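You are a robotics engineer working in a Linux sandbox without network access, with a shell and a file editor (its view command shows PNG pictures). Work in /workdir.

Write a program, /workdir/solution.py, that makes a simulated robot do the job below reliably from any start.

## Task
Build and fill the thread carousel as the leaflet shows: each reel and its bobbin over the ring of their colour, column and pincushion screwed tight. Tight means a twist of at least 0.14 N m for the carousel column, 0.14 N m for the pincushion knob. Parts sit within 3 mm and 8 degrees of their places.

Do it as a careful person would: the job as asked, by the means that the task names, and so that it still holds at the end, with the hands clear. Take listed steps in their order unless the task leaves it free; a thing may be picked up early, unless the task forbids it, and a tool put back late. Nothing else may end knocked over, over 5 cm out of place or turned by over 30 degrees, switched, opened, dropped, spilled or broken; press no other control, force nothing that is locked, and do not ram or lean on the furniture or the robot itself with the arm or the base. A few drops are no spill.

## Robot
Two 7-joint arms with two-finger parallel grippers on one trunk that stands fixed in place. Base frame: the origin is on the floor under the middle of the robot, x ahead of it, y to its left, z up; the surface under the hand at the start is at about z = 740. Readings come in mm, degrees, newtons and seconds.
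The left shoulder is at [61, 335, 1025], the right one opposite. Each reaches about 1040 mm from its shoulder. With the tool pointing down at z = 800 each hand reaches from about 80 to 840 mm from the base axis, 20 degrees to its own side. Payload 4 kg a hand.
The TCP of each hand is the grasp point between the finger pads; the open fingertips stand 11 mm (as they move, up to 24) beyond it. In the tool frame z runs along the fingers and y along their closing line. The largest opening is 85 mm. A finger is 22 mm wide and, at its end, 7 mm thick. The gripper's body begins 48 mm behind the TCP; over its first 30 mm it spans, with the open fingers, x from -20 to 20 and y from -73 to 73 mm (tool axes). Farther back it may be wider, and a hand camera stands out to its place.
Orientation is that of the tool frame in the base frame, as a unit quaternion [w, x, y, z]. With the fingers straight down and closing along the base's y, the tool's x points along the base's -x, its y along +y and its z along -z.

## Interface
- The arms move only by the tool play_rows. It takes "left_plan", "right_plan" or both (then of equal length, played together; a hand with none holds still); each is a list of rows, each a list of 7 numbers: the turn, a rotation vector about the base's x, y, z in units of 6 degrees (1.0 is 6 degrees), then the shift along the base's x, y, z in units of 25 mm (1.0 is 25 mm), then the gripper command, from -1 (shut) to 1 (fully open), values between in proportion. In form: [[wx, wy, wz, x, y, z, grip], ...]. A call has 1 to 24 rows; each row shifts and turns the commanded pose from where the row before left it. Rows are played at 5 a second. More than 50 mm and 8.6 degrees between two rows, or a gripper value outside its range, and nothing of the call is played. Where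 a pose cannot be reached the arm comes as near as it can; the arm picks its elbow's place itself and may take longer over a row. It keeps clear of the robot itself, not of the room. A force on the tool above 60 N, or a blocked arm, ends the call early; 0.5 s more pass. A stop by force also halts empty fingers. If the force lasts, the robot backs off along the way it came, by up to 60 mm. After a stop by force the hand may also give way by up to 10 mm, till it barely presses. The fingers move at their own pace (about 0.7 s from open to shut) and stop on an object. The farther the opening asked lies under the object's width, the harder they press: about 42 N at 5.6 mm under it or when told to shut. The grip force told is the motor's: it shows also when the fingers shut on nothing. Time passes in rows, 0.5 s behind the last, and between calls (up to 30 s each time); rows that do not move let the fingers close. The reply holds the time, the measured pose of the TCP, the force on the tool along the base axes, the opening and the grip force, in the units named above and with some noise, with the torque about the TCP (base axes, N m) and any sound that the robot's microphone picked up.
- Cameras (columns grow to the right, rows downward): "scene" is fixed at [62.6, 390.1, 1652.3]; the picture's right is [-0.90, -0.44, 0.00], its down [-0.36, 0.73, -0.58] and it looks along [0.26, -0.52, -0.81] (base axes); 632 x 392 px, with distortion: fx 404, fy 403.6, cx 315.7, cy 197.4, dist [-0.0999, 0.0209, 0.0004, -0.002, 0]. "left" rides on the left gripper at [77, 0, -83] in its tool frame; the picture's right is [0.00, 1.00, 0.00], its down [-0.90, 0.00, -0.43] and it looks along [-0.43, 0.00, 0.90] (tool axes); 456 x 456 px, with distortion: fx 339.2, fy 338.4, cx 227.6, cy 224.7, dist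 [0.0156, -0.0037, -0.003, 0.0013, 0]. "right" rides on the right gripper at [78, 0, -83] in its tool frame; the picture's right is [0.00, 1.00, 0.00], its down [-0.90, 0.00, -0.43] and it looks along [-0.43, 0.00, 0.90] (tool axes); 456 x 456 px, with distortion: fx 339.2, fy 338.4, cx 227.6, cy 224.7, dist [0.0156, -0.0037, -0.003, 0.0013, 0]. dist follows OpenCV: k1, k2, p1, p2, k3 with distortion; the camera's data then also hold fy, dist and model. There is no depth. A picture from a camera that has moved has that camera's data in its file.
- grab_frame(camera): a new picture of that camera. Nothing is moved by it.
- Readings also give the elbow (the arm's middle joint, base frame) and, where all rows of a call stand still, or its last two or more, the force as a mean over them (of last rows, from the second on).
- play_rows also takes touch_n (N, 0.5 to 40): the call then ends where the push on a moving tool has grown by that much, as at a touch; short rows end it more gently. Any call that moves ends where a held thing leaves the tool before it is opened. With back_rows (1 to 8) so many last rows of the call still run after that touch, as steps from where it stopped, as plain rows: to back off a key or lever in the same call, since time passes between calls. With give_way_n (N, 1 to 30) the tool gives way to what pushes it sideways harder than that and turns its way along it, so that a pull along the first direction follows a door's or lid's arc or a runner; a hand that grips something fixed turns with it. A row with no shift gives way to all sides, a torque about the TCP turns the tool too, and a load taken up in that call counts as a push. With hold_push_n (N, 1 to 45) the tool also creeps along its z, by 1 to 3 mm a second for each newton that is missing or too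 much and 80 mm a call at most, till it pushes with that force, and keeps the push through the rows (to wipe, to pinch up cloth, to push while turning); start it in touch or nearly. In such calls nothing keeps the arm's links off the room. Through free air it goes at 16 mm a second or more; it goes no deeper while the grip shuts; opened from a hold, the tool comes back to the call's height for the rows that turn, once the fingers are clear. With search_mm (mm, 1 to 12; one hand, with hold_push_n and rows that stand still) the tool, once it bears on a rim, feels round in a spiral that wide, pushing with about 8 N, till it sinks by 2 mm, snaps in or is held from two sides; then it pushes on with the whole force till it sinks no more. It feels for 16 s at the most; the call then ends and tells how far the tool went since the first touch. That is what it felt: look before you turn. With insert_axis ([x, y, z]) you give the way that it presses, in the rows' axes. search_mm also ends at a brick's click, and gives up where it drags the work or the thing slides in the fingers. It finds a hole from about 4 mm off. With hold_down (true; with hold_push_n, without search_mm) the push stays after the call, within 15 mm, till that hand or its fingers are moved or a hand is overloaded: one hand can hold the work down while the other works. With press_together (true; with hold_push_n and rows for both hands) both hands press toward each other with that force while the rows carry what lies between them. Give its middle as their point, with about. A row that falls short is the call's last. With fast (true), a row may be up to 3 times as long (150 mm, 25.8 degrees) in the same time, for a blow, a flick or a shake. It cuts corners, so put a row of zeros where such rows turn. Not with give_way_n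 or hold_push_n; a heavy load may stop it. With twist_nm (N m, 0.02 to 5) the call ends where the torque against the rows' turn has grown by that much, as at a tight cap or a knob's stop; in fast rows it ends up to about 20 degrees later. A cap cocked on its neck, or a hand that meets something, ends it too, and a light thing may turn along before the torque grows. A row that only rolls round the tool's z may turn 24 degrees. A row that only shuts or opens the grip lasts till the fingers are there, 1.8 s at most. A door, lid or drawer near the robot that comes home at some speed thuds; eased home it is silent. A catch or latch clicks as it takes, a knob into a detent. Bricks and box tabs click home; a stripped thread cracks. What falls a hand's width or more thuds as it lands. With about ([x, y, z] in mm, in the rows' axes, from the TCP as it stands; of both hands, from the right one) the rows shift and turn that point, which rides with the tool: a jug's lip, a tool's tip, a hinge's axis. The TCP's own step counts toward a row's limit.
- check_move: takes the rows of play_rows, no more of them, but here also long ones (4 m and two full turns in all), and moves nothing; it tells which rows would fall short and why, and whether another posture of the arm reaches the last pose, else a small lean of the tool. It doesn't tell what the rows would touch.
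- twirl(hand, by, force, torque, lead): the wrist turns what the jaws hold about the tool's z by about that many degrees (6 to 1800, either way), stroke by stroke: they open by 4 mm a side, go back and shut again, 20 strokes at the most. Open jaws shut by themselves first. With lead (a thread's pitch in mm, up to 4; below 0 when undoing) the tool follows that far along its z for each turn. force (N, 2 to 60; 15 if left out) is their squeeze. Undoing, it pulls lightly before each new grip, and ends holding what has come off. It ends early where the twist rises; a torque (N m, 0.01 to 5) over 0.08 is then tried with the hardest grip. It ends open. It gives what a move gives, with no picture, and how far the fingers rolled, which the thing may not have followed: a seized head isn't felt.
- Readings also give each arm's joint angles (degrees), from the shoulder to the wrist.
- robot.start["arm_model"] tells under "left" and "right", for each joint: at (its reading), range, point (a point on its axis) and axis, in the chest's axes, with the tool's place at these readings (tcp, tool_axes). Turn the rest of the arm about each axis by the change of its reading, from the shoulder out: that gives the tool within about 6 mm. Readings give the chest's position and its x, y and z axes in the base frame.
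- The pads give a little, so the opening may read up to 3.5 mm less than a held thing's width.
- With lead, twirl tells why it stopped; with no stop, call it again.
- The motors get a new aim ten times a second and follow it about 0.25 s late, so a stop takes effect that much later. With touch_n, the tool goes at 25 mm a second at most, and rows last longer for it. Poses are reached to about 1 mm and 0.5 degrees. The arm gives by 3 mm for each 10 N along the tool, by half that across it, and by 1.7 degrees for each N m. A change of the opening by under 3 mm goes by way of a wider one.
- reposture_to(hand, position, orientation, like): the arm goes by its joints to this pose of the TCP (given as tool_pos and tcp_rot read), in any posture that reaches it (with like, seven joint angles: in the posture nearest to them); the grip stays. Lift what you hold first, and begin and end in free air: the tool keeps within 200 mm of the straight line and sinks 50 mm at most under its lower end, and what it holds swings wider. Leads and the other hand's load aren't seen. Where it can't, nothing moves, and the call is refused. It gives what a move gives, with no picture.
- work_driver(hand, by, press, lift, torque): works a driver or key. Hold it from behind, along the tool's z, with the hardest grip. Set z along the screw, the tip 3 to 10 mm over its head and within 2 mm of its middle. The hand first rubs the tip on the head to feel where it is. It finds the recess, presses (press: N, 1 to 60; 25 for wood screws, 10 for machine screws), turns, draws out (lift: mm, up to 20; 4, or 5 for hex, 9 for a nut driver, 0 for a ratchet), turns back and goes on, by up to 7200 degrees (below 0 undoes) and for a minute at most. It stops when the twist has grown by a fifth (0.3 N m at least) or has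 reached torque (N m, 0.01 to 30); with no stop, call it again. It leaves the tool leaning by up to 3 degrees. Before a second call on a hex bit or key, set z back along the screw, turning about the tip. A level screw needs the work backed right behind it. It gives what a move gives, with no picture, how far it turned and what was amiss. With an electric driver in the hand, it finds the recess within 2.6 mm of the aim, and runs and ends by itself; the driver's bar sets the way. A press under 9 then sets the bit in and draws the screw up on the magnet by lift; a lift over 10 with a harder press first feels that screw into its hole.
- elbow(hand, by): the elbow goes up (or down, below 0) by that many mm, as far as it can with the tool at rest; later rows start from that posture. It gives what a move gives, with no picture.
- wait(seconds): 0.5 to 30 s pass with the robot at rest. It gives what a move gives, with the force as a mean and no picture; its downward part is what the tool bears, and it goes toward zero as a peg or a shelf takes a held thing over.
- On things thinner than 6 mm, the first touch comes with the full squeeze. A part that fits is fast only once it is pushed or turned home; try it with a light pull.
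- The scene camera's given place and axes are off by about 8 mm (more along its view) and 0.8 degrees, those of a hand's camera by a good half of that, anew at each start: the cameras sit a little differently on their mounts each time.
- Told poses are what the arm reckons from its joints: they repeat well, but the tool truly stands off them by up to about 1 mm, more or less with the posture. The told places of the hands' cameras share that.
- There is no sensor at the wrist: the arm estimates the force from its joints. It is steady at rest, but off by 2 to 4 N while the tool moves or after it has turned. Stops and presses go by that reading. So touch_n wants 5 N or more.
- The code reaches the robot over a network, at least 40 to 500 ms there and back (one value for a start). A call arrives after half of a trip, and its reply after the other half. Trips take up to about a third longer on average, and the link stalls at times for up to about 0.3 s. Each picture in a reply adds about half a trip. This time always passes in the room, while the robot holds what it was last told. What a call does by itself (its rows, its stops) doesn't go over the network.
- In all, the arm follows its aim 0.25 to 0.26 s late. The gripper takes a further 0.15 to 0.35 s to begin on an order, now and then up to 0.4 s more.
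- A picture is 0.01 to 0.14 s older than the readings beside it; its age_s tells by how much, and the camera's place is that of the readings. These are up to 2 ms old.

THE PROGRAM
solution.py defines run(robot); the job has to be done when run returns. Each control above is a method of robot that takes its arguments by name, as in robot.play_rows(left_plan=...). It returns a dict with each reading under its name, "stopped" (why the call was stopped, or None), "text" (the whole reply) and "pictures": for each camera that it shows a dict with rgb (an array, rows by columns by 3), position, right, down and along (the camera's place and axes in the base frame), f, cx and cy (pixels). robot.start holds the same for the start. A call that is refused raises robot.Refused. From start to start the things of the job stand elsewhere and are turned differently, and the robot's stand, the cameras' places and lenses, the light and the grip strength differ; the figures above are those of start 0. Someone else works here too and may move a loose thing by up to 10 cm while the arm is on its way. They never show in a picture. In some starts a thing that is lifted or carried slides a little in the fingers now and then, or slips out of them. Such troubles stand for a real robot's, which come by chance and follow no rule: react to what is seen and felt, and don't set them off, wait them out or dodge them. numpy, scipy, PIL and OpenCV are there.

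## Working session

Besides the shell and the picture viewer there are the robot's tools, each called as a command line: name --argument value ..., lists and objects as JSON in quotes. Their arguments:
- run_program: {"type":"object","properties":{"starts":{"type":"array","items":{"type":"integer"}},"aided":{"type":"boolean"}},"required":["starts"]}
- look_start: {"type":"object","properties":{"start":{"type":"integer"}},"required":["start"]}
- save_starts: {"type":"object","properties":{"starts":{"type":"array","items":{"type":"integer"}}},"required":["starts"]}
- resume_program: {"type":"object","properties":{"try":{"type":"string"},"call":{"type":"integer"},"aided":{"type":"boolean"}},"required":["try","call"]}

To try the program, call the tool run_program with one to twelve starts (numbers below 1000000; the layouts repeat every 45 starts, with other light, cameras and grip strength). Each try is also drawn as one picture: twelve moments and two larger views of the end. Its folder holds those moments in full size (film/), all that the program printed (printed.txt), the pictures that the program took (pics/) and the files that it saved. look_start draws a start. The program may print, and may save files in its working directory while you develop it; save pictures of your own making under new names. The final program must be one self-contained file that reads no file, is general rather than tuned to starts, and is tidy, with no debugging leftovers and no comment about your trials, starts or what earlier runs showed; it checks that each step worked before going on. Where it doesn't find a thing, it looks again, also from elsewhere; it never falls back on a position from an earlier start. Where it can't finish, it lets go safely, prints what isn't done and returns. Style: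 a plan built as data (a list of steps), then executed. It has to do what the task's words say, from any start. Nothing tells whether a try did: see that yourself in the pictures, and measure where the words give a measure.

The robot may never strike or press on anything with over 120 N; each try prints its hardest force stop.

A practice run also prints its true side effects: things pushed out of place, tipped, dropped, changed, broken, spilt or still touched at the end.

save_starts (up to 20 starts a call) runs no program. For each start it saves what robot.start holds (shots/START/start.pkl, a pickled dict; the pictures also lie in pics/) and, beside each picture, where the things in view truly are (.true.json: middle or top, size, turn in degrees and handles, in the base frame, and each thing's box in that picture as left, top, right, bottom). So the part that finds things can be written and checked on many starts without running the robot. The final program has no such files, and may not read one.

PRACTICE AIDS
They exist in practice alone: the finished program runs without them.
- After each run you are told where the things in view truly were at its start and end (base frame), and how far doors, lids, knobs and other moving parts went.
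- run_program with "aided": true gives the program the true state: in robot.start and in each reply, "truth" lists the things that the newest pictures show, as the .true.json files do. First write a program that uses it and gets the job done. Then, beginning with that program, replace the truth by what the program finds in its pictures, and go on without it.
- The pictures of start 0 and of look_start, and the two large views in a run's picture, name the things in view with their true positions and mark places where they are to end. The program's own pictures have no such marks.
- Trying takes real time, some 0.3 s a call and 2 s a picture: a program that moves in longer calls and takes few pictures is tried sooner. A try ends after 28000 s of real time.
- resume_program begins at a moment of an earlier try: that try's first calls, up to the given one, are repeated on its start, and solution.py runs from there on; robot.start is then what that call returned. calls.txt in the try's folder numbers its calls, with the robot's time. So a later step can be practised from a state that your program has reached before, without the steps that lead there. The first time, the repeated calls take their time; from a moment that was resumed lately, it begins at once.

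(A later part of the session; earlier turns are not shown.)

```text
truly, at the start (base frame, mm): carousel foot middle [548.0, 162.0, 774.0], turned 79.0 degrees; nylon bearing washer middle [395.0, 153.0, 742.0], turned 44.0 degrees; large carousel tier middle [425.0, 397.0, 764.0], turned 69.0 degrees; small carousel tier middle [672.0, 524.0, 762.0], turned 137.0 degrees; wooden reel peg middle [609.0, 17.0, 791.0], turned -90.0 degrees; cotton reel middle [356.0, 85.0, 767.0], turned -55.0 degrees; steel bobbin middle [596.0, -290.0, 746.0], turned 54.0 degrees; wooden reel peg middle [609.0, -43.0, 791.0], turned -90.0 degrees; cotton reel middle [422.0, -186.0, 776.0], turned 16.0 degrees; steel bobbin middle [525.0, -174.0, 755.0], turned 12.0 degrees; wooden reel peg middle [609.0, -103.0, 791.0], turned -90.0 degrees; cotton reel middle [318.0, -143.0, 767.0], turned 19.0 degrees; steel bobbin middle [568.0, -179.0, 755.0], turned -157.0 degrees; wooden reel peg middle [609.0, -163.0, 791.0], turned -90.0 degrees; cotton reel middle [317.0, -81.0, 767.0], turned -136.0 degrees; steel bobbin middle [338.0, -26.0, 750.0], turned 31.0 degrees
truly, at the end (base frame, mm): carousel foot middle [548.0, 162.0, 774.0], turned 79.0 degrees; large carousel tier middle [548.0, 162.0, 780.0], turned 65.0 degrees; small carousel tier middle [672.0, 524.0, 762.0], turned 137.0 degrees; wooden reel peg middle [575.0, 219.0, 810.0], turned -124.0 degrees; cotton reel middle [521.0, 106.0, 806.0], turned -41.0 degrees; steel bobbin middle [522.0, 106.0, 839.0], turned 25.0 degrees; wooden reel peg middle [492.0, 188.0, 810.0], turned -121.0 degrees; cotton reel middle [419.0, -199.0, 776.0], turned 12.0 degrees; steel bobbin middle [523.0, -195.0, 755.0], turned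 8.0 degrees; wooden reel peg middle [522.0, 106.0, 810.0], turned -40.0 degrees; cotton reel middle [575.0, 219.0, 806.0], turned -176.0 degrees; steel bobbin middle [576.0, 219.0, 839.0], turned 123.0 degrees; wooden reel peg middle [605.0, -193.0, 791.0], turned -115.0 degrees; cotton reel middle [491.0, 188.0, 806.0], turned -136.0 degrees; steel bobbin middle [492.0, 188.0, 839.0], turned 76.0 degrees; china thimble middle [398.0, -100.0, 761.0], turned -17.0 degrees
washer: drop
yellow peg: drop
yellow peg: the peg slipped out of the fingers
yellow peg: the fingers missed the peg
yellow peg: the fingers missed the peg
yellow peg: the fingers missed the peg
yellow peg: the fingers missed the peg
yellow peg: the fingers missed the peg
yellow peg: the fingers missed the peg
yellow peg: the fingers missed the peg
yellow peg: the fingers missed the peg
yellow peg: the fingers missed the peg
yellow peg: the fingers missed the peg
yellow peg: the fingers missed the peg
yellow peg: the fingers missed the peg
FAILED the yellow peg could not be fitted
green reel: drop
green bobbin: drop
blue bobbin: drop
red bobbin: drop
~~~~~~~~~~~~~~~~~~^^^^^^^^^^^^^^^^^
  File "solution.py", line 1911, in g
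    try: r = f(job, *a, **k)
             ~^^^^^^^^^^^^^^
  File "solution.py", line 1553, in follow_carousel
    base, disc = self.mounted[step.base], self.disc
                 ~~~~~~~~~~~~^^^^^^^^^^^
KeyError: 'small tier'

start 247: the program ran to its end; ended at 5736 s after 2442 calls; force stops 0; side effects: tc bobbin blue on the floor; picture: runs/025_start247/film.png
truly, at the start (base frame, mm): carousel foot middle [449.0, 127.0, 774.0], turned 174.0 degrees; nylon bearing washer middle [729.0, -256.0, 742.0], turned 97.0 degrees; large carousel tier middle [448.0, 398.0, 764.0], turned -27.0 degrees; small carousel tier middle [657.0, 499.0, 764.0], turned 64.0 degrees; wooden reel peg middle [659.0, -33.0, 791.0], turned -90.0 degrees; cotton reel middle [634.0, 47.0, 755.0], turned -2.0 degrees; steel bobbin middle [364.0, -114.0, 746.0], turned -91.0 degrees; wooden reel peg middle [659.0, -93.0, 791.0], turned -90.0 degrees; cotton reel middle [580.0, -158.0, 776.0], turned -34.0 degrees; steel bobbin middle [650.0, -328.0, 746.0], turned -126.0 degrees; wooden reel peg middle [659.0, -153.0, 791.0], turned -90.0 degrees; cotton reel middle [570.0, -3.0, 776.0], turned -20.0 degrees; steel bobbin middle [442.0, 249.0, 755.0], turned -18.0 degrees; wooden reel peg middle [659.0, -213.0, 791.0], turned -90.0 degrees; cotton reel middle [692.0, 116.0, 767.0], turned -150.0 degrees; steel bobbin middle [368.0, -39.0, 746.0], turned 34.0 degrees
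truly, at the end (base frame, mm): carousel foot middle [451.0, 127.0, 774.0], turned 174.0 degrees; large carousel tier middle [451.0, 127.0, 780.0], turned -20.0 degrees; small carousel tier middle [451.0, 126.0, 886.0], turned -19.0 degrees; wooden reel peg middle [510.0, 105.0, 810.0], turned -95.0 degrees; cotton reel middle [394.0, 147.0, 806.0], turned -142.0 degrees; steel bobbin middle [379.0, 180.0, 746.0], turned -57.0 degrees; wooden reel peg middle [469.0, 184.0, 810.0], turned 25.0 degrees; cotton reel middle [175.0, -25.0, 61.0], turned -4.0 degrees; wooden reel peg middle [393.0, 148.0, 810.0], turned -127.0 degrees; cotton reel middle [510.0, 105.0, 806.0], turned 31.0 degrees; steel bobbin middle [511.0, 106.0, 839.0], turned -136.0 degrees; cotton reel middle [431.0, 68.0, 806.0], turned -3.0 degrees; steel bobbin middle [542.0, -61.0, 6.0], turned -158.0 degrees; china thimble middle [499.0, -151.0, 758.0], turned 16.0 degrees; china thimble middle [430.0, 151.0, 891.0], turned -34.0 degrees; pincushion knob middle [451.0, 127.0, 919.0], turned -4.0 degrees
mn: drop
blue peg: drop
blue reel: drop
blue reel: the blue reel is not to be found
blue reel: the blue reel is not where it was
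blue reel: the blue reel is not where it was
blue reel: the blue reel is not where it was
blue reel: the blue reel is not to be found
blue reel: the blue reel is not where it was
blue reel: the blue reel is not where it was
blue reel: the blue reel is not to be found
blue reel: the blue reel is not where it was
blue reel: the blue reel is not where it was
blue reel: the blue reel is not to be found
blue reel: the blue reel is not where it was
blue reel: the blue reel is not where it was
FAILED the blue reel could not be fitted
yellow reel: drop
yellow reel: the yellow reel is not to be found
green bobbin: drop
blue bobbin: drop
blue bobbin: the blue bobbin is not to be found
blue bobbin: the blue bobbin is not to be found
blue bobbin: the blue bobbin is not where it was
blue bobbin: the blue bobbin is not where it was
blue bobbin: the blue bobbin is not where it was
blue bobbin: the fingers missed the blue bobbin
blue bobbin: the blue bobbin is not where it was
blue bobbin: the blue bobbin is not to be found
blue bobbin: the blue bobbin is not to be found
blue bobbin: the blue bobbin is not to be found
blue bobbin: the blue bobbin is not to be found
blue bobbin: the blue bobbin is not to be found
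blue bobbin: the blue bobbin is not where it was
FAILED the blue bobbin could not be fitted
red bobbin: drop
red bobbin: the left hand did not get where it should
small tier: drop
knob: drop
second thimble: drop
second thimble: the thimble is not where it was
second thimble: the thimble is not where it was
second thimble: the thimble is not where it was
second thimble: the thimble is not where it was
second thimble: the thimble is not where it was
second thimble: the thimble is not where it was
second thimble: the thimble is not where it was
second thimble: the thimble is not where it was
second thimble: the thimble is not where it was
second thimble: the thimble is not where it was
second thimble: the thimble is not where it was
second thimble: the thimble is not where it was
FAILED the second thimble could not be fitted
third thimble: drop
on.py", line 1911, in g
    try: r = f(job, *a, **k)
             ~^^^^^^^^^^^^^^
  File "solution.py", line 1835, in review
    outer = [(step, self.mounted[step.name]) for step in plan if step.kind in ("reel", "bobbin", "thimble")]
                    ~~~~~~~~~~~~^^^^^^^^^^^
KeyError: 'blue reel'

start 248: the program ran to its end; ended at 2504 s after 1127 calls; force stops 0; side effects: none; picture: runs/025_start248/film.png
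truly, at the start (base frame, mm): carousel foot middle [368.0, 30.0, 774.0], turned 83.0 degrees; nylon bearing washer middle [288.0, -179.0, 751.0], turned 95.0 degrees; large carousel tier middle [290.0, 267.0, 764.0], turned -176.0 degrees; small carousel tier middle [532.0, 381.0, 763.0], turned 126.0 degrees; wooden reel peg middle [509.0, -133.0, 791.0], turned -90.0 degrees; cotton reel middle [363.0, -460.0, 767.0], turned 151.0 degrees; steel bobbin middle [240.0, -25.0, 746.0], turned -82.0 degrees; wooden reel peg middle [509.0, -193.0, 791.0], turned -90.0 degrees; cotton reel middle [252.0, -231.0, 776.0], turned -52.0 degrees; steel bobbin middle [603.0, -312.0, 746.0], turned -103.0 degrees; wooden reel peg middle [509.0, -253.0, 791.0], turned -90.0 degrees; cotton reel middle [604.0, 14.0, 767.0], turned -44.0 degrees; steel bobbin middle [393.0, -142.0, 755.0], turned -123.0 degrees; wooden reel peg middle [509.0, -313.0, 791.0], turned -90.0 degrees; cotton reel middle [481.0, -395.0, 755.0], turned -1.0 degrees; steel bobbin middle [361.0, -210.0, 755.0], turned -86.0 degrees
truly, at the end (base frame, mm): carousel foot middle [433.0, 1.0, 774.0], turned 83.0 degrees; large carousel tier middle [434.0, 1.0, 780.0], turned -171.0 degrees; small carousel tier middle [433.0, 1.0, 886.0], turned 41.0 degrees; cotton reel middle [423.0, 62.0, 806.0], turned 169.0 degrees; steel bobbin middle [423.0, 62.0, 839.0], turned -111.0 degrees; wooden reel peg middle [495.0, 11.0, 810.0], turned -58.0 degrees; cotton reel middle [372.0, -9.0, 806.0], turned -38.0 degrees; steel bobbin middle [373.0, -9.0, 839.0], turned 18.0 degrees; wooden reel peg middle [423.0, 62.0, 810.0], turned -40.0 degrees; cotton reel middle [443.0, -59.0, 806.0], turned -50.0 degrees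; steel bobbin middle [444.0, -59.0, 839.0], turned -26.0 degrees; cotton reel middle [496.0, 11.0, 806.0], turned -14.0 degrees; steel bobbin middle [495.0, 10.0, 839.0], turned -42.0 degrees; china thimble middle [455.0, -23.0, 891.0], turned -159.0 degrees; china thimble middle [402.0, -4.0, 891.0], turned -180.0 degrees; china thimble middle [443.0, 33.0, 891.0], turned -178.0 degrees
washer: the washer slipped out of the fingers
washer: the carousel is not where it was
column: drop
blue peg: drop
blue peg: there is no way to take the peg
red peg: the peg slipped out of the fingers
yellow peg: drop
yellow peg: there is no way to take the peg
yellow peg: there is no way to take the peg
green reel: drop
blue reel: drop
blue reel: the fingers missed the blue reel
green bobbin: drop
blue bobbin: drop
yellow bobbin: drop
small tier: drop
third thimble: drop
The carousel is built and filled.

start 250: the program ran to its end; ended at 2193 s after 975 calls; force stops 0; side effects: none; picture: runs/025_start250/film.png
truly, at the start (base frame, mm): carousel foot middle [455.0, 62.0, 774.0], turned 180.0 degrees; nylon bearing washer middle [344.0, -275.0, 750.0], turned -144.0 degrees; large carousel tier middle [425.0, 367.0, 764.0], turned 91.0 degrees; small carousel tier middle [611.0, 472.0, 761.0], turned 14.0 degrees; wooden reel peg middle [609.0, -83.0, 791.0], turned -90.0 degrees; cotton reel middle [378.0, -341.0, 767.0], turned -134.0 degrees; steel bobbin middle [597.0, 19.0, 746.0], turned -102.0 degrees; wooden reel peg middle [609.0, -143.0, 791.0], turned -90.0 degrees; cotton reel middle [705.0, 84.0, 767.0], turned 117.0 degrees; steel bobbin middle [371.0, -188.0, 755.0], turned 102.0 degrees; wooden reel peg middle [609.0, -203.0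, 791.0], turned -90.0 degrees; cotton reel middle [703.0, -80.0, 767.0], turned 21.0 degrees; steel bobbin middle [537.0, -186.0, 755.0], turned 80.0 degrees; wooden reel peg middle [609.0, -263.0, 791.0], turned -90.0 degrees; cotton reel middle [486.0, -80.0, 776.0], turned 140.0 degrees; steel bobbin middle [495.0, -334.0, 746.0], turned 24.0 degrees
truly, at the end (base frame, mm): carousel foot middle [457.0, 61.0, 774.0], turned 179.0 degrees; large carousel tier middle [457.0, 61.0, 780.0], turned 79.0 degrees; small carousel tier middle [457.0, 62.0, 886.0], turned -42.0 degrees; wooden reel peg middle [468.0, 121.0, 810.0], turned -56.0 degrees; wooden reel peg middle [396.0, 73.0, 810.0], turned -83.0 degrees; cotton reel middle [517.0, 50.0, 806.0], turned 113.0 degrees; steel bobbin middle [518.0, 50.0, 839.0], turned 103.0 degrees; cotton reel middle [468.0, 121.0, 806.0], turned 51.0 degrees; steel bobbin middle [468.0, 120.0, 839.0], turned 81.0 degrees; wooden reel peg middle [518.0, 50.0, 810.0], turned -116.0 degrees; cotton reel middle [397.0, 73.0, 806.0], turned 172.0 degrees; steel bobbin middle [397.0, 73.0, 839.0], turned 33.0 degrees; china thimble middle [489.0, 54.0, 891.0], turned -128.0 degrees; china thimble middle [448.0, 92.0, 891.0], turned 103.0 degrees; pincushion knob middle [457.0, 61.0, 919.0], turned -38.0 degrees; black bobbin basket middle [522.0, -606.0, 747.0], turned -90.0 degrees
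washer: drop
green peg: drop
red peg: drop
green reel: drop
green reel: the left hand did not get where it should
red reel: drop
yellow reel: drop
blue bobbin: drop
red bobbin: drop
knob: drop
first thimble: drop
The carousel is built and filled.

start 252: the program ran to its end; ended at 2257 s after 927 calls; force stops 0; side effects: none; picture: runs/025_start252/film.png
truly, at the start (base frame, mm): carousel foot middle [520.0, 179.0, 774.0], turned -5.0 degrees; nylon bearing washer middle [382.0, -234.0, 742.0], turned 73.0 degrees; large carousel tier middle [388.0, 404.0, 764.0], turned 136.0 degrees; small carousel tier middle [687.0, 481.0, 756.0], turned -175.0 degrees; wooden reel peg middle [609.0, 17.0, 791.0], turned -90.0 degrees; cotton reel middle [689.0, -81.0, 755.0], turned 86.0 degrees; steel bobbin middle [503.0, -105.0, 755.0], turned 27.0 degrees; wooden reel peg middle [609.0, -43.0, 791.0], turned -90.0 degrees; cotton reel middle [354.0, 146.0, 767.0], turned -8.0 degrees; steel bobbin middle [363.0, 15.0, 755.0], turned -33.0 degrees; wooden reel peg middle [609.0, -103.0, 791.0], turned -90.0 degrees; cotton reel middle [676.0, -221.0, 767.0], turned 46.0 degrees; steel bobbin middle [469.0, -213.0, 746.0], turned 139.0 degrees; wooden reel peg middle [609.0, -163.0, 791.0], turned -90.0 degrees; cotton reel middle [513.0, 33.0, 776.0], turned -162.0 degrees; steel bobbin middle [622.0, -216.0, 746.0], turned 103.0 degrees
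truly, at the end (base frame, mm): carousel foot middle [521.0, 178.0, 774.0], turned -5.0 degrees; large carousel tier middle [521.0, 178.0, 780.0], turned 133.0 degrees; small carousel tier middle [522.0, 178.0, 886.0], turned 133.0 degrees; wooden reel peg middle [479.0, 223.0, 810.0], turned -91.0 degrees; cotton reel middle [562.0, 132.0, 806.0], turned -12.0 degrees; steel bobbin middle [563.0, 132.0, 839.0], turned 24.0 degrees; wooden reel peg middle [475.0, 136.0, 810.0], turned -122.0 degrees; cotton reel middle [567.0, 220.0, 806.0], turned -12.0 degrees; steel bobbin middle [567.0, 220.0, 839.0], turned 45.0 degrees; wooden reel peg middle [563.0, 133.0, 810.0], turned 130.0 degrees; cotton reel middle [480.0, 223.0, 806.0], turned -13.0 degrees; steel bobbin middle [479.0, 223.0, 839.0], turned 156.0 degrees; wooden reel peg middle [567.0, 220.0, 810.0], turned 165.0 degrees; cotton reel middle [474.0, 136.0, 806.0], turned 171.0 degrees; steel bobbin middle [476.0, 136.0, 839.0], turned 54.0 degrees; china thimble middle [491.0, 189.0, 891.0], turned 22.0 degrees
washer: drop
red peg: drop
yellow peg: drop
green reel: drop
green bobbin: drop
blue bobbin: drop
yellow bobbin: drop
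small tier: drop
knob: drop
The carousel is built and filled.

start 255: the program ran to its end; ended at 2623 s after 1136 calls; force stops 0; side effects: none; picture: runs/025_start255/film.png
truly, at the start (base frame, mm): carousel foot middle [391.0, 91.0, 774.0], turned -10.0 degrees; nylon bearing washer middle [576.0, -21.0, 742.0], turned 23.0 degrees; large carousel tier middle [420.0, 383.0, 764.0], turned 67.0 degrees; small carousel tier middle [703.0, 495.0, 756.0], turned -54.0 degrees; wooden reel peg middle [609.0, -83.0, 791.0], turned -90.0 degrees; cotton reel middle [365.0, -21.0, 755.0], turned 0.0 degrees; steel bobbin middle [543.0, -163.0, 755.0], turned -116.0 degrees; wooden reel peg middle [609.0, -143.0, 791.0], turned -90.0 degrees; cotton reel middle [467.0, -222.0, 776.0], turned 162.0 degrees; steel bobbin middle [441.0, -69.0, 755.0], turned 48.0 degrees; wooden reel peg middle [609.0, -203.0, 791.0], turned -90.0 degrees; cotton reel middle [600.0, 121.0, 767.0], turned -119.0 degrees; steel bobbin middle [521.0, 27.0, 746.0], turned -55.0 degrees; wooden reel peg middle [609.0, -263.0, 791.0], turned -90.0 degrees; cotton reel middle [496.0, -337.0, 767.0], turned 126.0 degrees; steel bobbin middle [687.0, -154.0, 746.0], turned -7.0 degrees
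truly, at the end (base frame, mm): carousel foot middle [389.0, 90.0, 774.0], turned -7.0 degrees; large carousel tier middle [389.0, 90.0, 780.0], turned 74.0 degrees; small carousel tier middle [389.0, 90.0, 886.0], turned -166.0 degrees; wooden reel peg middle [406.0, 150.0, 810.0], turned -60.0 degrees; wooden reel peg middle [330.0, 107.0, 810.0], turned 137.0 degrees; cotton reel middle [448.0, 72.0, 806.0], turned -18.0 degrees; steel bobbin middle [448.0, 72.0, 839.0], turned 106.0 degrees; cotton reel middle [406.0, 150.0, 806.0], turned -133.0 degrees; steel bobbin middle [406.0, 150.0, 839.0], turned -105.0 degrees; wooden reel peg middle [448.0, 72.0, 810.0], turned -121.0 degrees; cotton reel middle [329.0, 107.0, 806.0], turned -157.0 degrees; steel bobbin middle [330.0, 107.0, 839.0], turned -7.0 degrees; china thimble middle [366.0, 67.0, 891.0], turned -146.0 degrees; china thimble middle [382.0, 121.0, 891.0], turned -65.0 degrees; china thimble middle [421.0, 81.0, 891.0], turned 30.0 degrees; pincushion knob middle [389.0, 90.0, 919.0], turned -168.0 degrees
green peg: drop
blue peg: drop
red peg: drop
yellow reel: drop
green bobbin: drop
red bobbin: drop
yellow bobbin: drop
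small tier: there is no way for the left hand to [706. 501. 850.]
first thimble: drop
first thimble: the thimble is not where it was
first thimble: the thimble is not where it was
first thimble: the left hand did not get where it should
second thimble: the thimble is not where it was
The carousel is built and filled.
```

```bash
cd /workdir; grep -c DROP runs/025_*/log.txt | tr '\n' ' '; echo; grep -n "^== " runs/025_start229/log.txt | cut -d: -f2 | tr '\n' ';'; echo; grep -h "DROP\|  search" runs/025_start229/log.txt | cut -c1-150
```

```text
runs/025_start229/log.txt:9 runs/025_start233/log.txt:7 runs/025_start235/log.txt:9 runs/025_start236/log.txt:10 runs/025_start240/log.txt:6 runs/025_start242/log.txt:6 runs/025_start243/log.txt:6 runs/025_start247/log.txt:12 runs/025_start248/log.txt:10 runs/025_start250/log.txt:10 runs/025_start252/log.txt:9 runs/025_start255/log.txt:8 
== washer after call 36 at 66s;== large tier after call 99 at 216s;== column after call 126 at 268s;== green peg after call 157 at 483s;== blue peg after call 233 at 613s;== red peg after call 260 at 668s;== yellow peg after call 343 at 854s;== green reel after call 367 at 892s;== blue reel after call 446 at 1058s;== red reel after call 495 at 1154s;== yellow reel after call 520 at 1203s;== green bobbin after call 544 at 1250s;== blue bobbin after call 569 at 1298s;== red bobbin after call 648 at 1460s;== yellow bobbin after call 690 at 1555s;== small tier after call 736 at 1635s;== knob after call 794 at 1738s;== first thimble after call 860 at 2064s;== second thimble after call 927 at 2215s;== third thimble after call 950 at 2263s;
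  search (<washer [ 688.5 -258.2  740. ] tilt 0.0 s 1.21>, washer) -> None  cpu 1.0
  DROP washer [574.5 -95.1 853.3]
  search (<washer [ 617.4 -177.   764.6] tilt 0.0 s 1.20>, washer) -> None  cpu 1.3
  DROP peg [ 575.9 -205.4  858.4]
  search (<peg [ 569.5 -213.6  751.6] tilt 90.0 s 1.08>, red peg) -> None  cpu 8.2
  DROP green reel [555.5  26.9 910.4]
  search (<green reel [672.2  21.  754.5] tilt 89.7 s 0.93>, green reel) -> None  cpu 1.0
  DROP blue reel [489.9  82.4 938.9]
  search (<blue reel [497.   83.1 778.8] tilt 0.0 s 1.03>, blue reel) -> None  cpu 9.1
  DROP blue bobbin [493.   79.7 898.1]
  search (<blue bobbin [492.9  78.7 832.4] tilt 0.4 s 0.57>, blue bobbin) -> None  cpu 19.7
  DROP red bobbin [432.7  16.2 898.6]
  search (<red bobbin [429.2  15.2 833.1] tilt 0.4 s 0.83>, red bobbin) -> None  cpu 6.7
  DROP small tier [562.3 179.8 944. ]
  search (<small tier [577.  212.5 748.4] tilt 0.0 s 1.09>, small tier) -> None  cpu 1.4
  DROP knob [449.2  87.7 908. ]
  search (<knob [436.3 132.5 744.1] tilt 23.2 s 0.96>, knob) -> None  cpu 2.0
  DROP thimble [ 538.  -208.5  960.3]
  search (<thimble [ 553.4 -237.   759.2] tilt 96.0 s 0.95>, first thimble) -> None  cpu 0.8
```

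View /workdir/runs/025_start229/film.png

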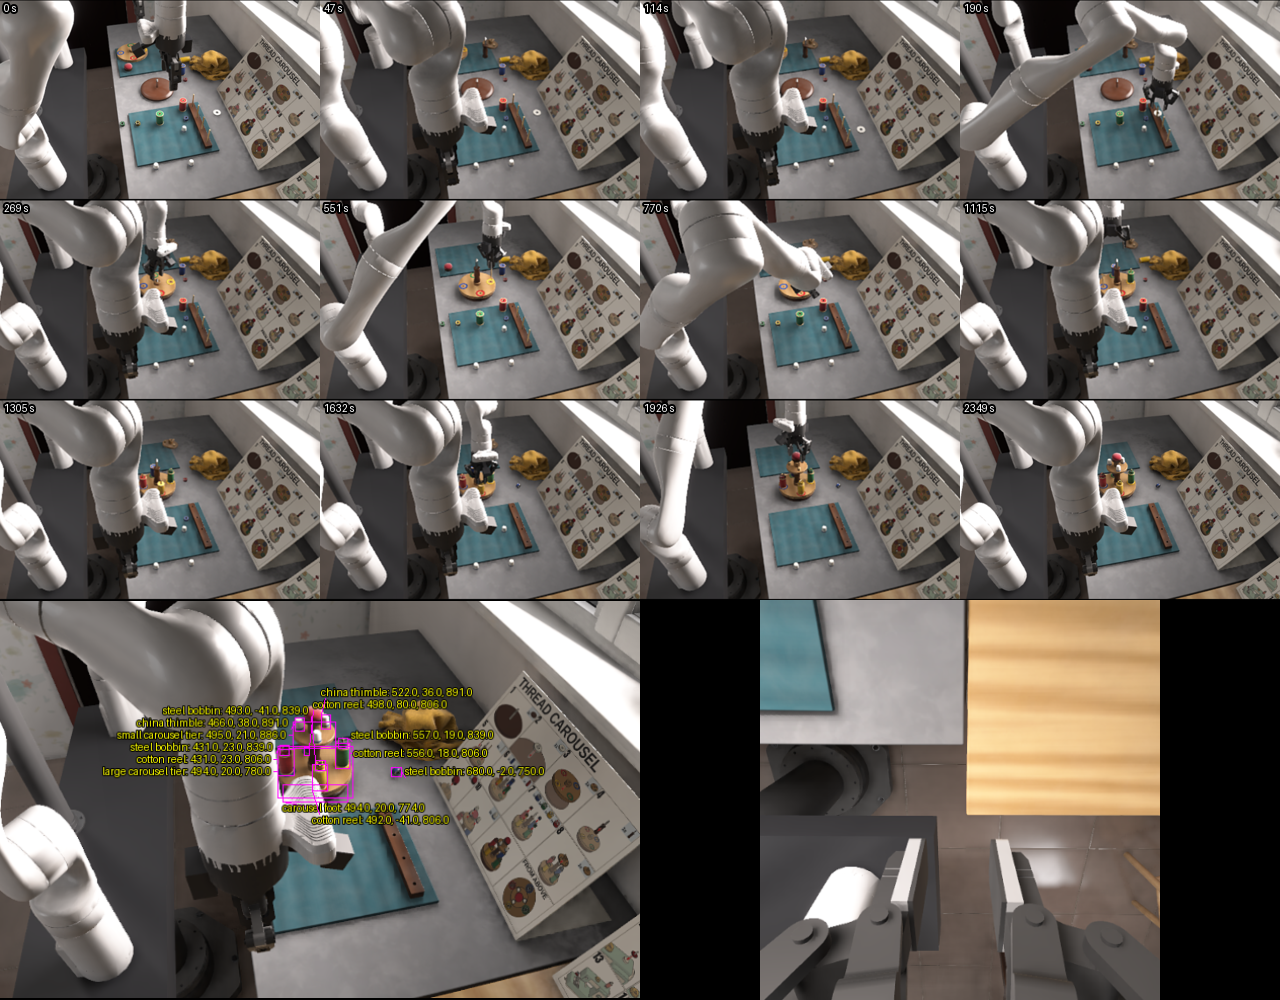

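```bash
cd /workdir; ls; wc -l src/*.py; ls tmp | head -100; cat tmp/mk.py; cat tmp/hooks.py; cat tmp/drop.py; cat tmp/mkdrop.sh
```

```text
pics
runs
shots
solution.py
src
start0
tmp
  301 src/a_shapes.py
  397 src/b_vision.py
  269 src/c_bench.py
  168 src/d_arm.py
  199 src/e_planner.py
  521 src/f_job.py
 1855 total
a.png
all1.sh
b.png
cal.py
core.py
dev.py
drop.py
e1.py
e10.py
e11.py
e12.py
e2.py
e3.py
e4.py
e5.py
e6.py
e7.py
e8.py
e9.py
ed.py
geo.py
hooks.py
lg.py
lib0.py
lib1.py
loads.py
m0.png
m12.png
m16.png
m4.png
m8.png
mk.py
mkdrop.sh
mo.py
mont.py
o1.txt
o2.txt
pad.py
pad2.py
prof.out
prof.py
src_019
src_021
src_023
src_024
src_025
t1.py
t10.py
t11.py
t12.py
t13.py
t14.py
t15.py
t16.py
t17.py
t18.py
t19.py
t2.py
t20.py
t21.py
t3.py
t4.py
t5.py
t6.py
t7.py
t8.py
t9.py
tab.py
tab2.py
tier.py
tiercal.pkl
v.py
v1.py
v2.py
v3.py
v4.py
v5.py
v6.py
x0.pkl
x1.py
x2.py
x_drop.py
"""mk.py [final] | [state.pk|-] [stop step] [extra.py]"""
import sys,glob,zlib,base64
s=''.join(open(f).read() for f in sorted(glob.glob('/workdir/src/[a-z]_*.py')))
a=sys.argv[1:]+['-']*3
if a[0]!='final':
    s+=open('/workdir/tmp/hooks.py').read()
    s+='RESUME = '+('None' if a[0]=='-' else 'pickle.loads(zlib.decompress(base64.b64decode(%r)))'%base64.b64encode(zlib.compress(open(a[0],'rb').read())))+'\n'
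    s+='STOP = %r\n'%(None if a[1]=='-' else a[1])
    if a[2]!='-': s+=open(a[2]).read()
open('/workdir/solution.py','w').write(s); compile(s,'s','exec')


# ======== development hooks
import pickle, time, traceback, re, base64, zlib
np.set_printoptions(suppress=True, linewidth=200, precision=1)
_LOG = open('log.txt', 'w')
def log(*a): print(*a, file=_LOG, flush=True)
def _f(x):
    if isinstance(x, Thing): return f'<{x} {x.t} tilt {x.tilt:.1f} s {x.score:.2f}>'
    if isinstance(x, Transfer): return f'[{x.arm.hand} cost {x.cost:.1f} pick {x.pick.pose} {x.pick.cost:.1f} place {x.place.pose} {x.place.cost:.1f}]'
    if isinstance(x, Step): return x.name
    if isinstance(x, Arm): return x.hand
    if isinstance(x, View): return f'v{x.n}'
    if isinstance(x, (list, tuple)): return '(' + ', '.join(map(_f, x)) + ')'
    return str(x)
class _Spy:
    def __init__(s, r): s.r = r; s.start = r.start; s.Refused = r.Refused; s.n = 0; s.job = None; s.t = 0
    def __getattr__(s, name):
        def call(**kw):
            r = getattr(s.r, name)(**kw); s.n += 1
            h = kw.get('hand') or kw.get('camera') or ('left' if 'left_plan' in kw else 'right')
            opt = {k: v for k, v in kw.items() if 'plan' not in k and k not in ('hand', 'like', 'orientation', 'position')}
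            extra = [x for x in r['text'].split('\n') if not x.startswith(('left_', 'right_', 'chest', 'time_s', 'truth', 'every row', 'stopped')) and 'allow a turn' not in x]
            if name == 'grab_frame':
                s.pic = r['pictures'][h]; s.truth = r.get('truth'); return r
            if name == 'check_move':
                if extra: log('    #%d check' % s.n, extra)
                return r
            s.t = r['time_s']
            log('    #%d %.0fs %s %s %s n%d' % (s.n, r['time_s'], name[:5], h[0], opt or '', len(kw.get(h + '_plan', []))), r[h + '_tool_pos'], 'F', r[h + '_force'], 'Tz', r[h + '_ft_torque'][2], 'g', r[h + '_finger_gap'], r[h + '_grasp_force'], (r['stopped'] or '').replace('the force on the tool changed by as much as was asked','TOUCH')[:110].split('; the comm')[0], extra or '')
            return r
        return call
def _state(job):
    b = job.bench; T = b.things
    return dict(mats=[(t.kind, t.colour, t.R, t.t) for t in b.mats], things=[(t.kind, t.colour, t.R, t.t) for t in T], leaflet=b.leaflet,
                foreign=b.foreign, mounds=b.mounds.round().astype(np.int16), mounted={k: T.index(t) for k, t in job.mounted.items() if t in T},
                cams=[a.camera for a in job.arms], loads=[a.load and (a.load.kind, a.load.colour, a.load.R, a.load.t) for a in job.arms])
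def _restore(job, d):
    b = job.bench; b.mats = [Thing(*t) for t in d['mats']]; b.things = [Thing(*t) for t in d['things']]; b.leaflet = d['leaflet']
    b.foreign = d['foreign']; b.mounds = d['mounds'] * 1.0; job.mounted = {k: b.things[i] for k, i in d['mounted'].items()}
    for a, c in zip(job.arms, d['cams']): a.camera = c
_look = Arm.look
def _look2(arm):
    v = _look(arm); spy = arm.robot; v.n = spy.n; st = _state(spy.job); st.pop('foreign'); st.pop('mounds')
    pickle.dump(dict(pictures={arm.hand: spy.pic}, truth=spy.truth or [], last={arm.hand + '_tool_pos': arm.t, arm.hand + '_finger_gap': arm.gap}, state=st), open(f'{spy.n}.pkl', 'wb'))
    return v
Arm.look = _look2
_follow = Arm.follow
def _follow2(arm, way):
    _follow(arm, way)
Arm.follow = _follow2
def _wrap(name, after=None, Job=Job):
    f = getattr(Job, name)
    def g(job, *a, **k):
        t0 = time.process_time()
        try: r = f(job, *a, **k)
        except Exception as e:
            log('  !', name, _f(a), repr(e)); raise
        log('  ' + name, _f(a), '->', _f(r), after(job, *a) if after else '', 'cpu %.1f' % (time.process_time() - t0)); return r
    setattr(Job, name, g)
_wrap('update', lambda j, t, *a: _tr(j.robot, t))
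_wrap('is_seated', lambda j, a, t, s: _tr(j.robot, t))
for _n in ('choose', 'search', 'screw', 'recover', 'review', 'find_carousel'): _wrap(_n)
def _tr(spy, t):
    key = {'large tier': 'large', 'small tier': 'small', 'reel': 'cotton reel', 'bobbin': 'steel bobbin'}.get(t.kind, t.kind)
    c = [x for x in spy.truth or [] if key in x['name'] and 'centre' in x and norm(np.array(x['centre']) - t.middle) < 25]
    return ' ERR %s tilt %.0f/%s' % ((t.middle - c[0]['centre']).round(1), t.tilt, c[0]['tilt']) if c else ''
_wrap('catch_thread')
_wrap('grip', lambda j, t, tr: _f(tr.arm.load))
_wrap('check_load', lambda a, v: _f(a.load) + str(a.load.axis * 57.3) + _tr(a.robot, a.carried), Arm)
_wrap('follow_carousel', lambda j, v, s, *c: _f(j.mounted[s.base]) + str(j.mounted[s.base].axis[:2] * 57.3) + ' spin %.1f' % bearing(j.mounted.get('large tier', j.mounted['foot']).R[:, 0]))
_wrap('insert', lambda j, a, s, aim: 'off %s' % (a.carried.t - j.seat(s).t))
_carry = Job.carry_out
def _carry2(job, step, thing):
    if step.name in job.mounted and RESUME and step.name in RESUME['mounted']: return True
    if STOP and step.name == STOP: raise SystemExit
    log(f'== {step.name} after call {job.robot.n} at {job.robot.t:.0f}s'); pickle.dump(_state(job), open(f'state_{job.robot.n}.pk', 'wb'))
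    return _carry(job, step, thing)
Job.carry_out = _carry2
_survey = Job.survey
def _survey2(job):
    job.robot.job = job
    if RESUME:
        _restore(job, RESUME)
        for a in job.arms: a.opening = WIDE if a.gap > 84 else a.gap
    else: _survey(job)
    for t in job.bench.things: log(_f(t))
Job.survey = _survey2
_run = run
def run(robot):
    try: _run(_Spy(robot))
    except SystemExit: pass
    except Exception:
        log(traceback.format_exc()); print(traceback.format_exc()[-300:])

# ======== fault injection (development only)
DROP_P = %s
_rng = np.random.default_rng()
_plan = {'left': None}
_grip0, _play0, _carry0 = Job.grip, Arm.play, Job.carry_out
def _grip1(job, thing, transfer):
    _grip0(job, thing, transfer)
    _plan['left'] = int(_rng.uniform(6, 30)) if _plan.pop('armed', False) else None
Job.grip = _grip1
def _play1(arm, way, **opt):
    k = _plan['left']
    if not arm.load or k is None or 'hold_push_n' in opt or opt.get('touch_n') in (5, 6):
        if opt.get('touch_n') in (5, 6): _plan['left'] = None
        return _play0(arm, way, **opt)
    if k >= len(way):
        _plan['left'] -= len(way); return _play0(arm, way, **opt)
    _plan['left'] = None
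    if k > 20: _play0(arm, way[:k - 20]); way = way[k - 20:]; k = 20
    rows = arm.rows(way[:k + 3])
    for r in rows[k:]: r[6] = min(2 * (arm.load.shape.grip[0] + 6) / WIDE - 1, 1)
    arm.read(arm.robot.play_rows(**{arm.hand + '_plan': rows}))
    log('  DROP', arm.load, arm.carried.middle)
    arm.set_fingers(arm.opening)
    raise Mishap("drop")
Arm.play = _play1
def _carry1(job, step, thing):
    if step.base not in job.mounted or step.kind == 'small tier' and 'yellow peg' not in job.mounted: return
    _plan['armed'] = _rng.random() < DROP_P.get(step.kind, 0.5)
    try: _carry0(job, step, thing)
    except Mishap as e: log('FAILED', e); print('FAILED', e)
Job.carry_out = _carry1
# mkdrop.sh "dict" stop [state]
cd /workdir; python3 -c "import sys; open('tmp/x_drop.py','w').write(open('tmp/drop.py').read().replace('%s',sys.argv[1]))" "$1"; python3 tmp/mk.py "${3:--}" "$2" tmp/x_drop.py
```

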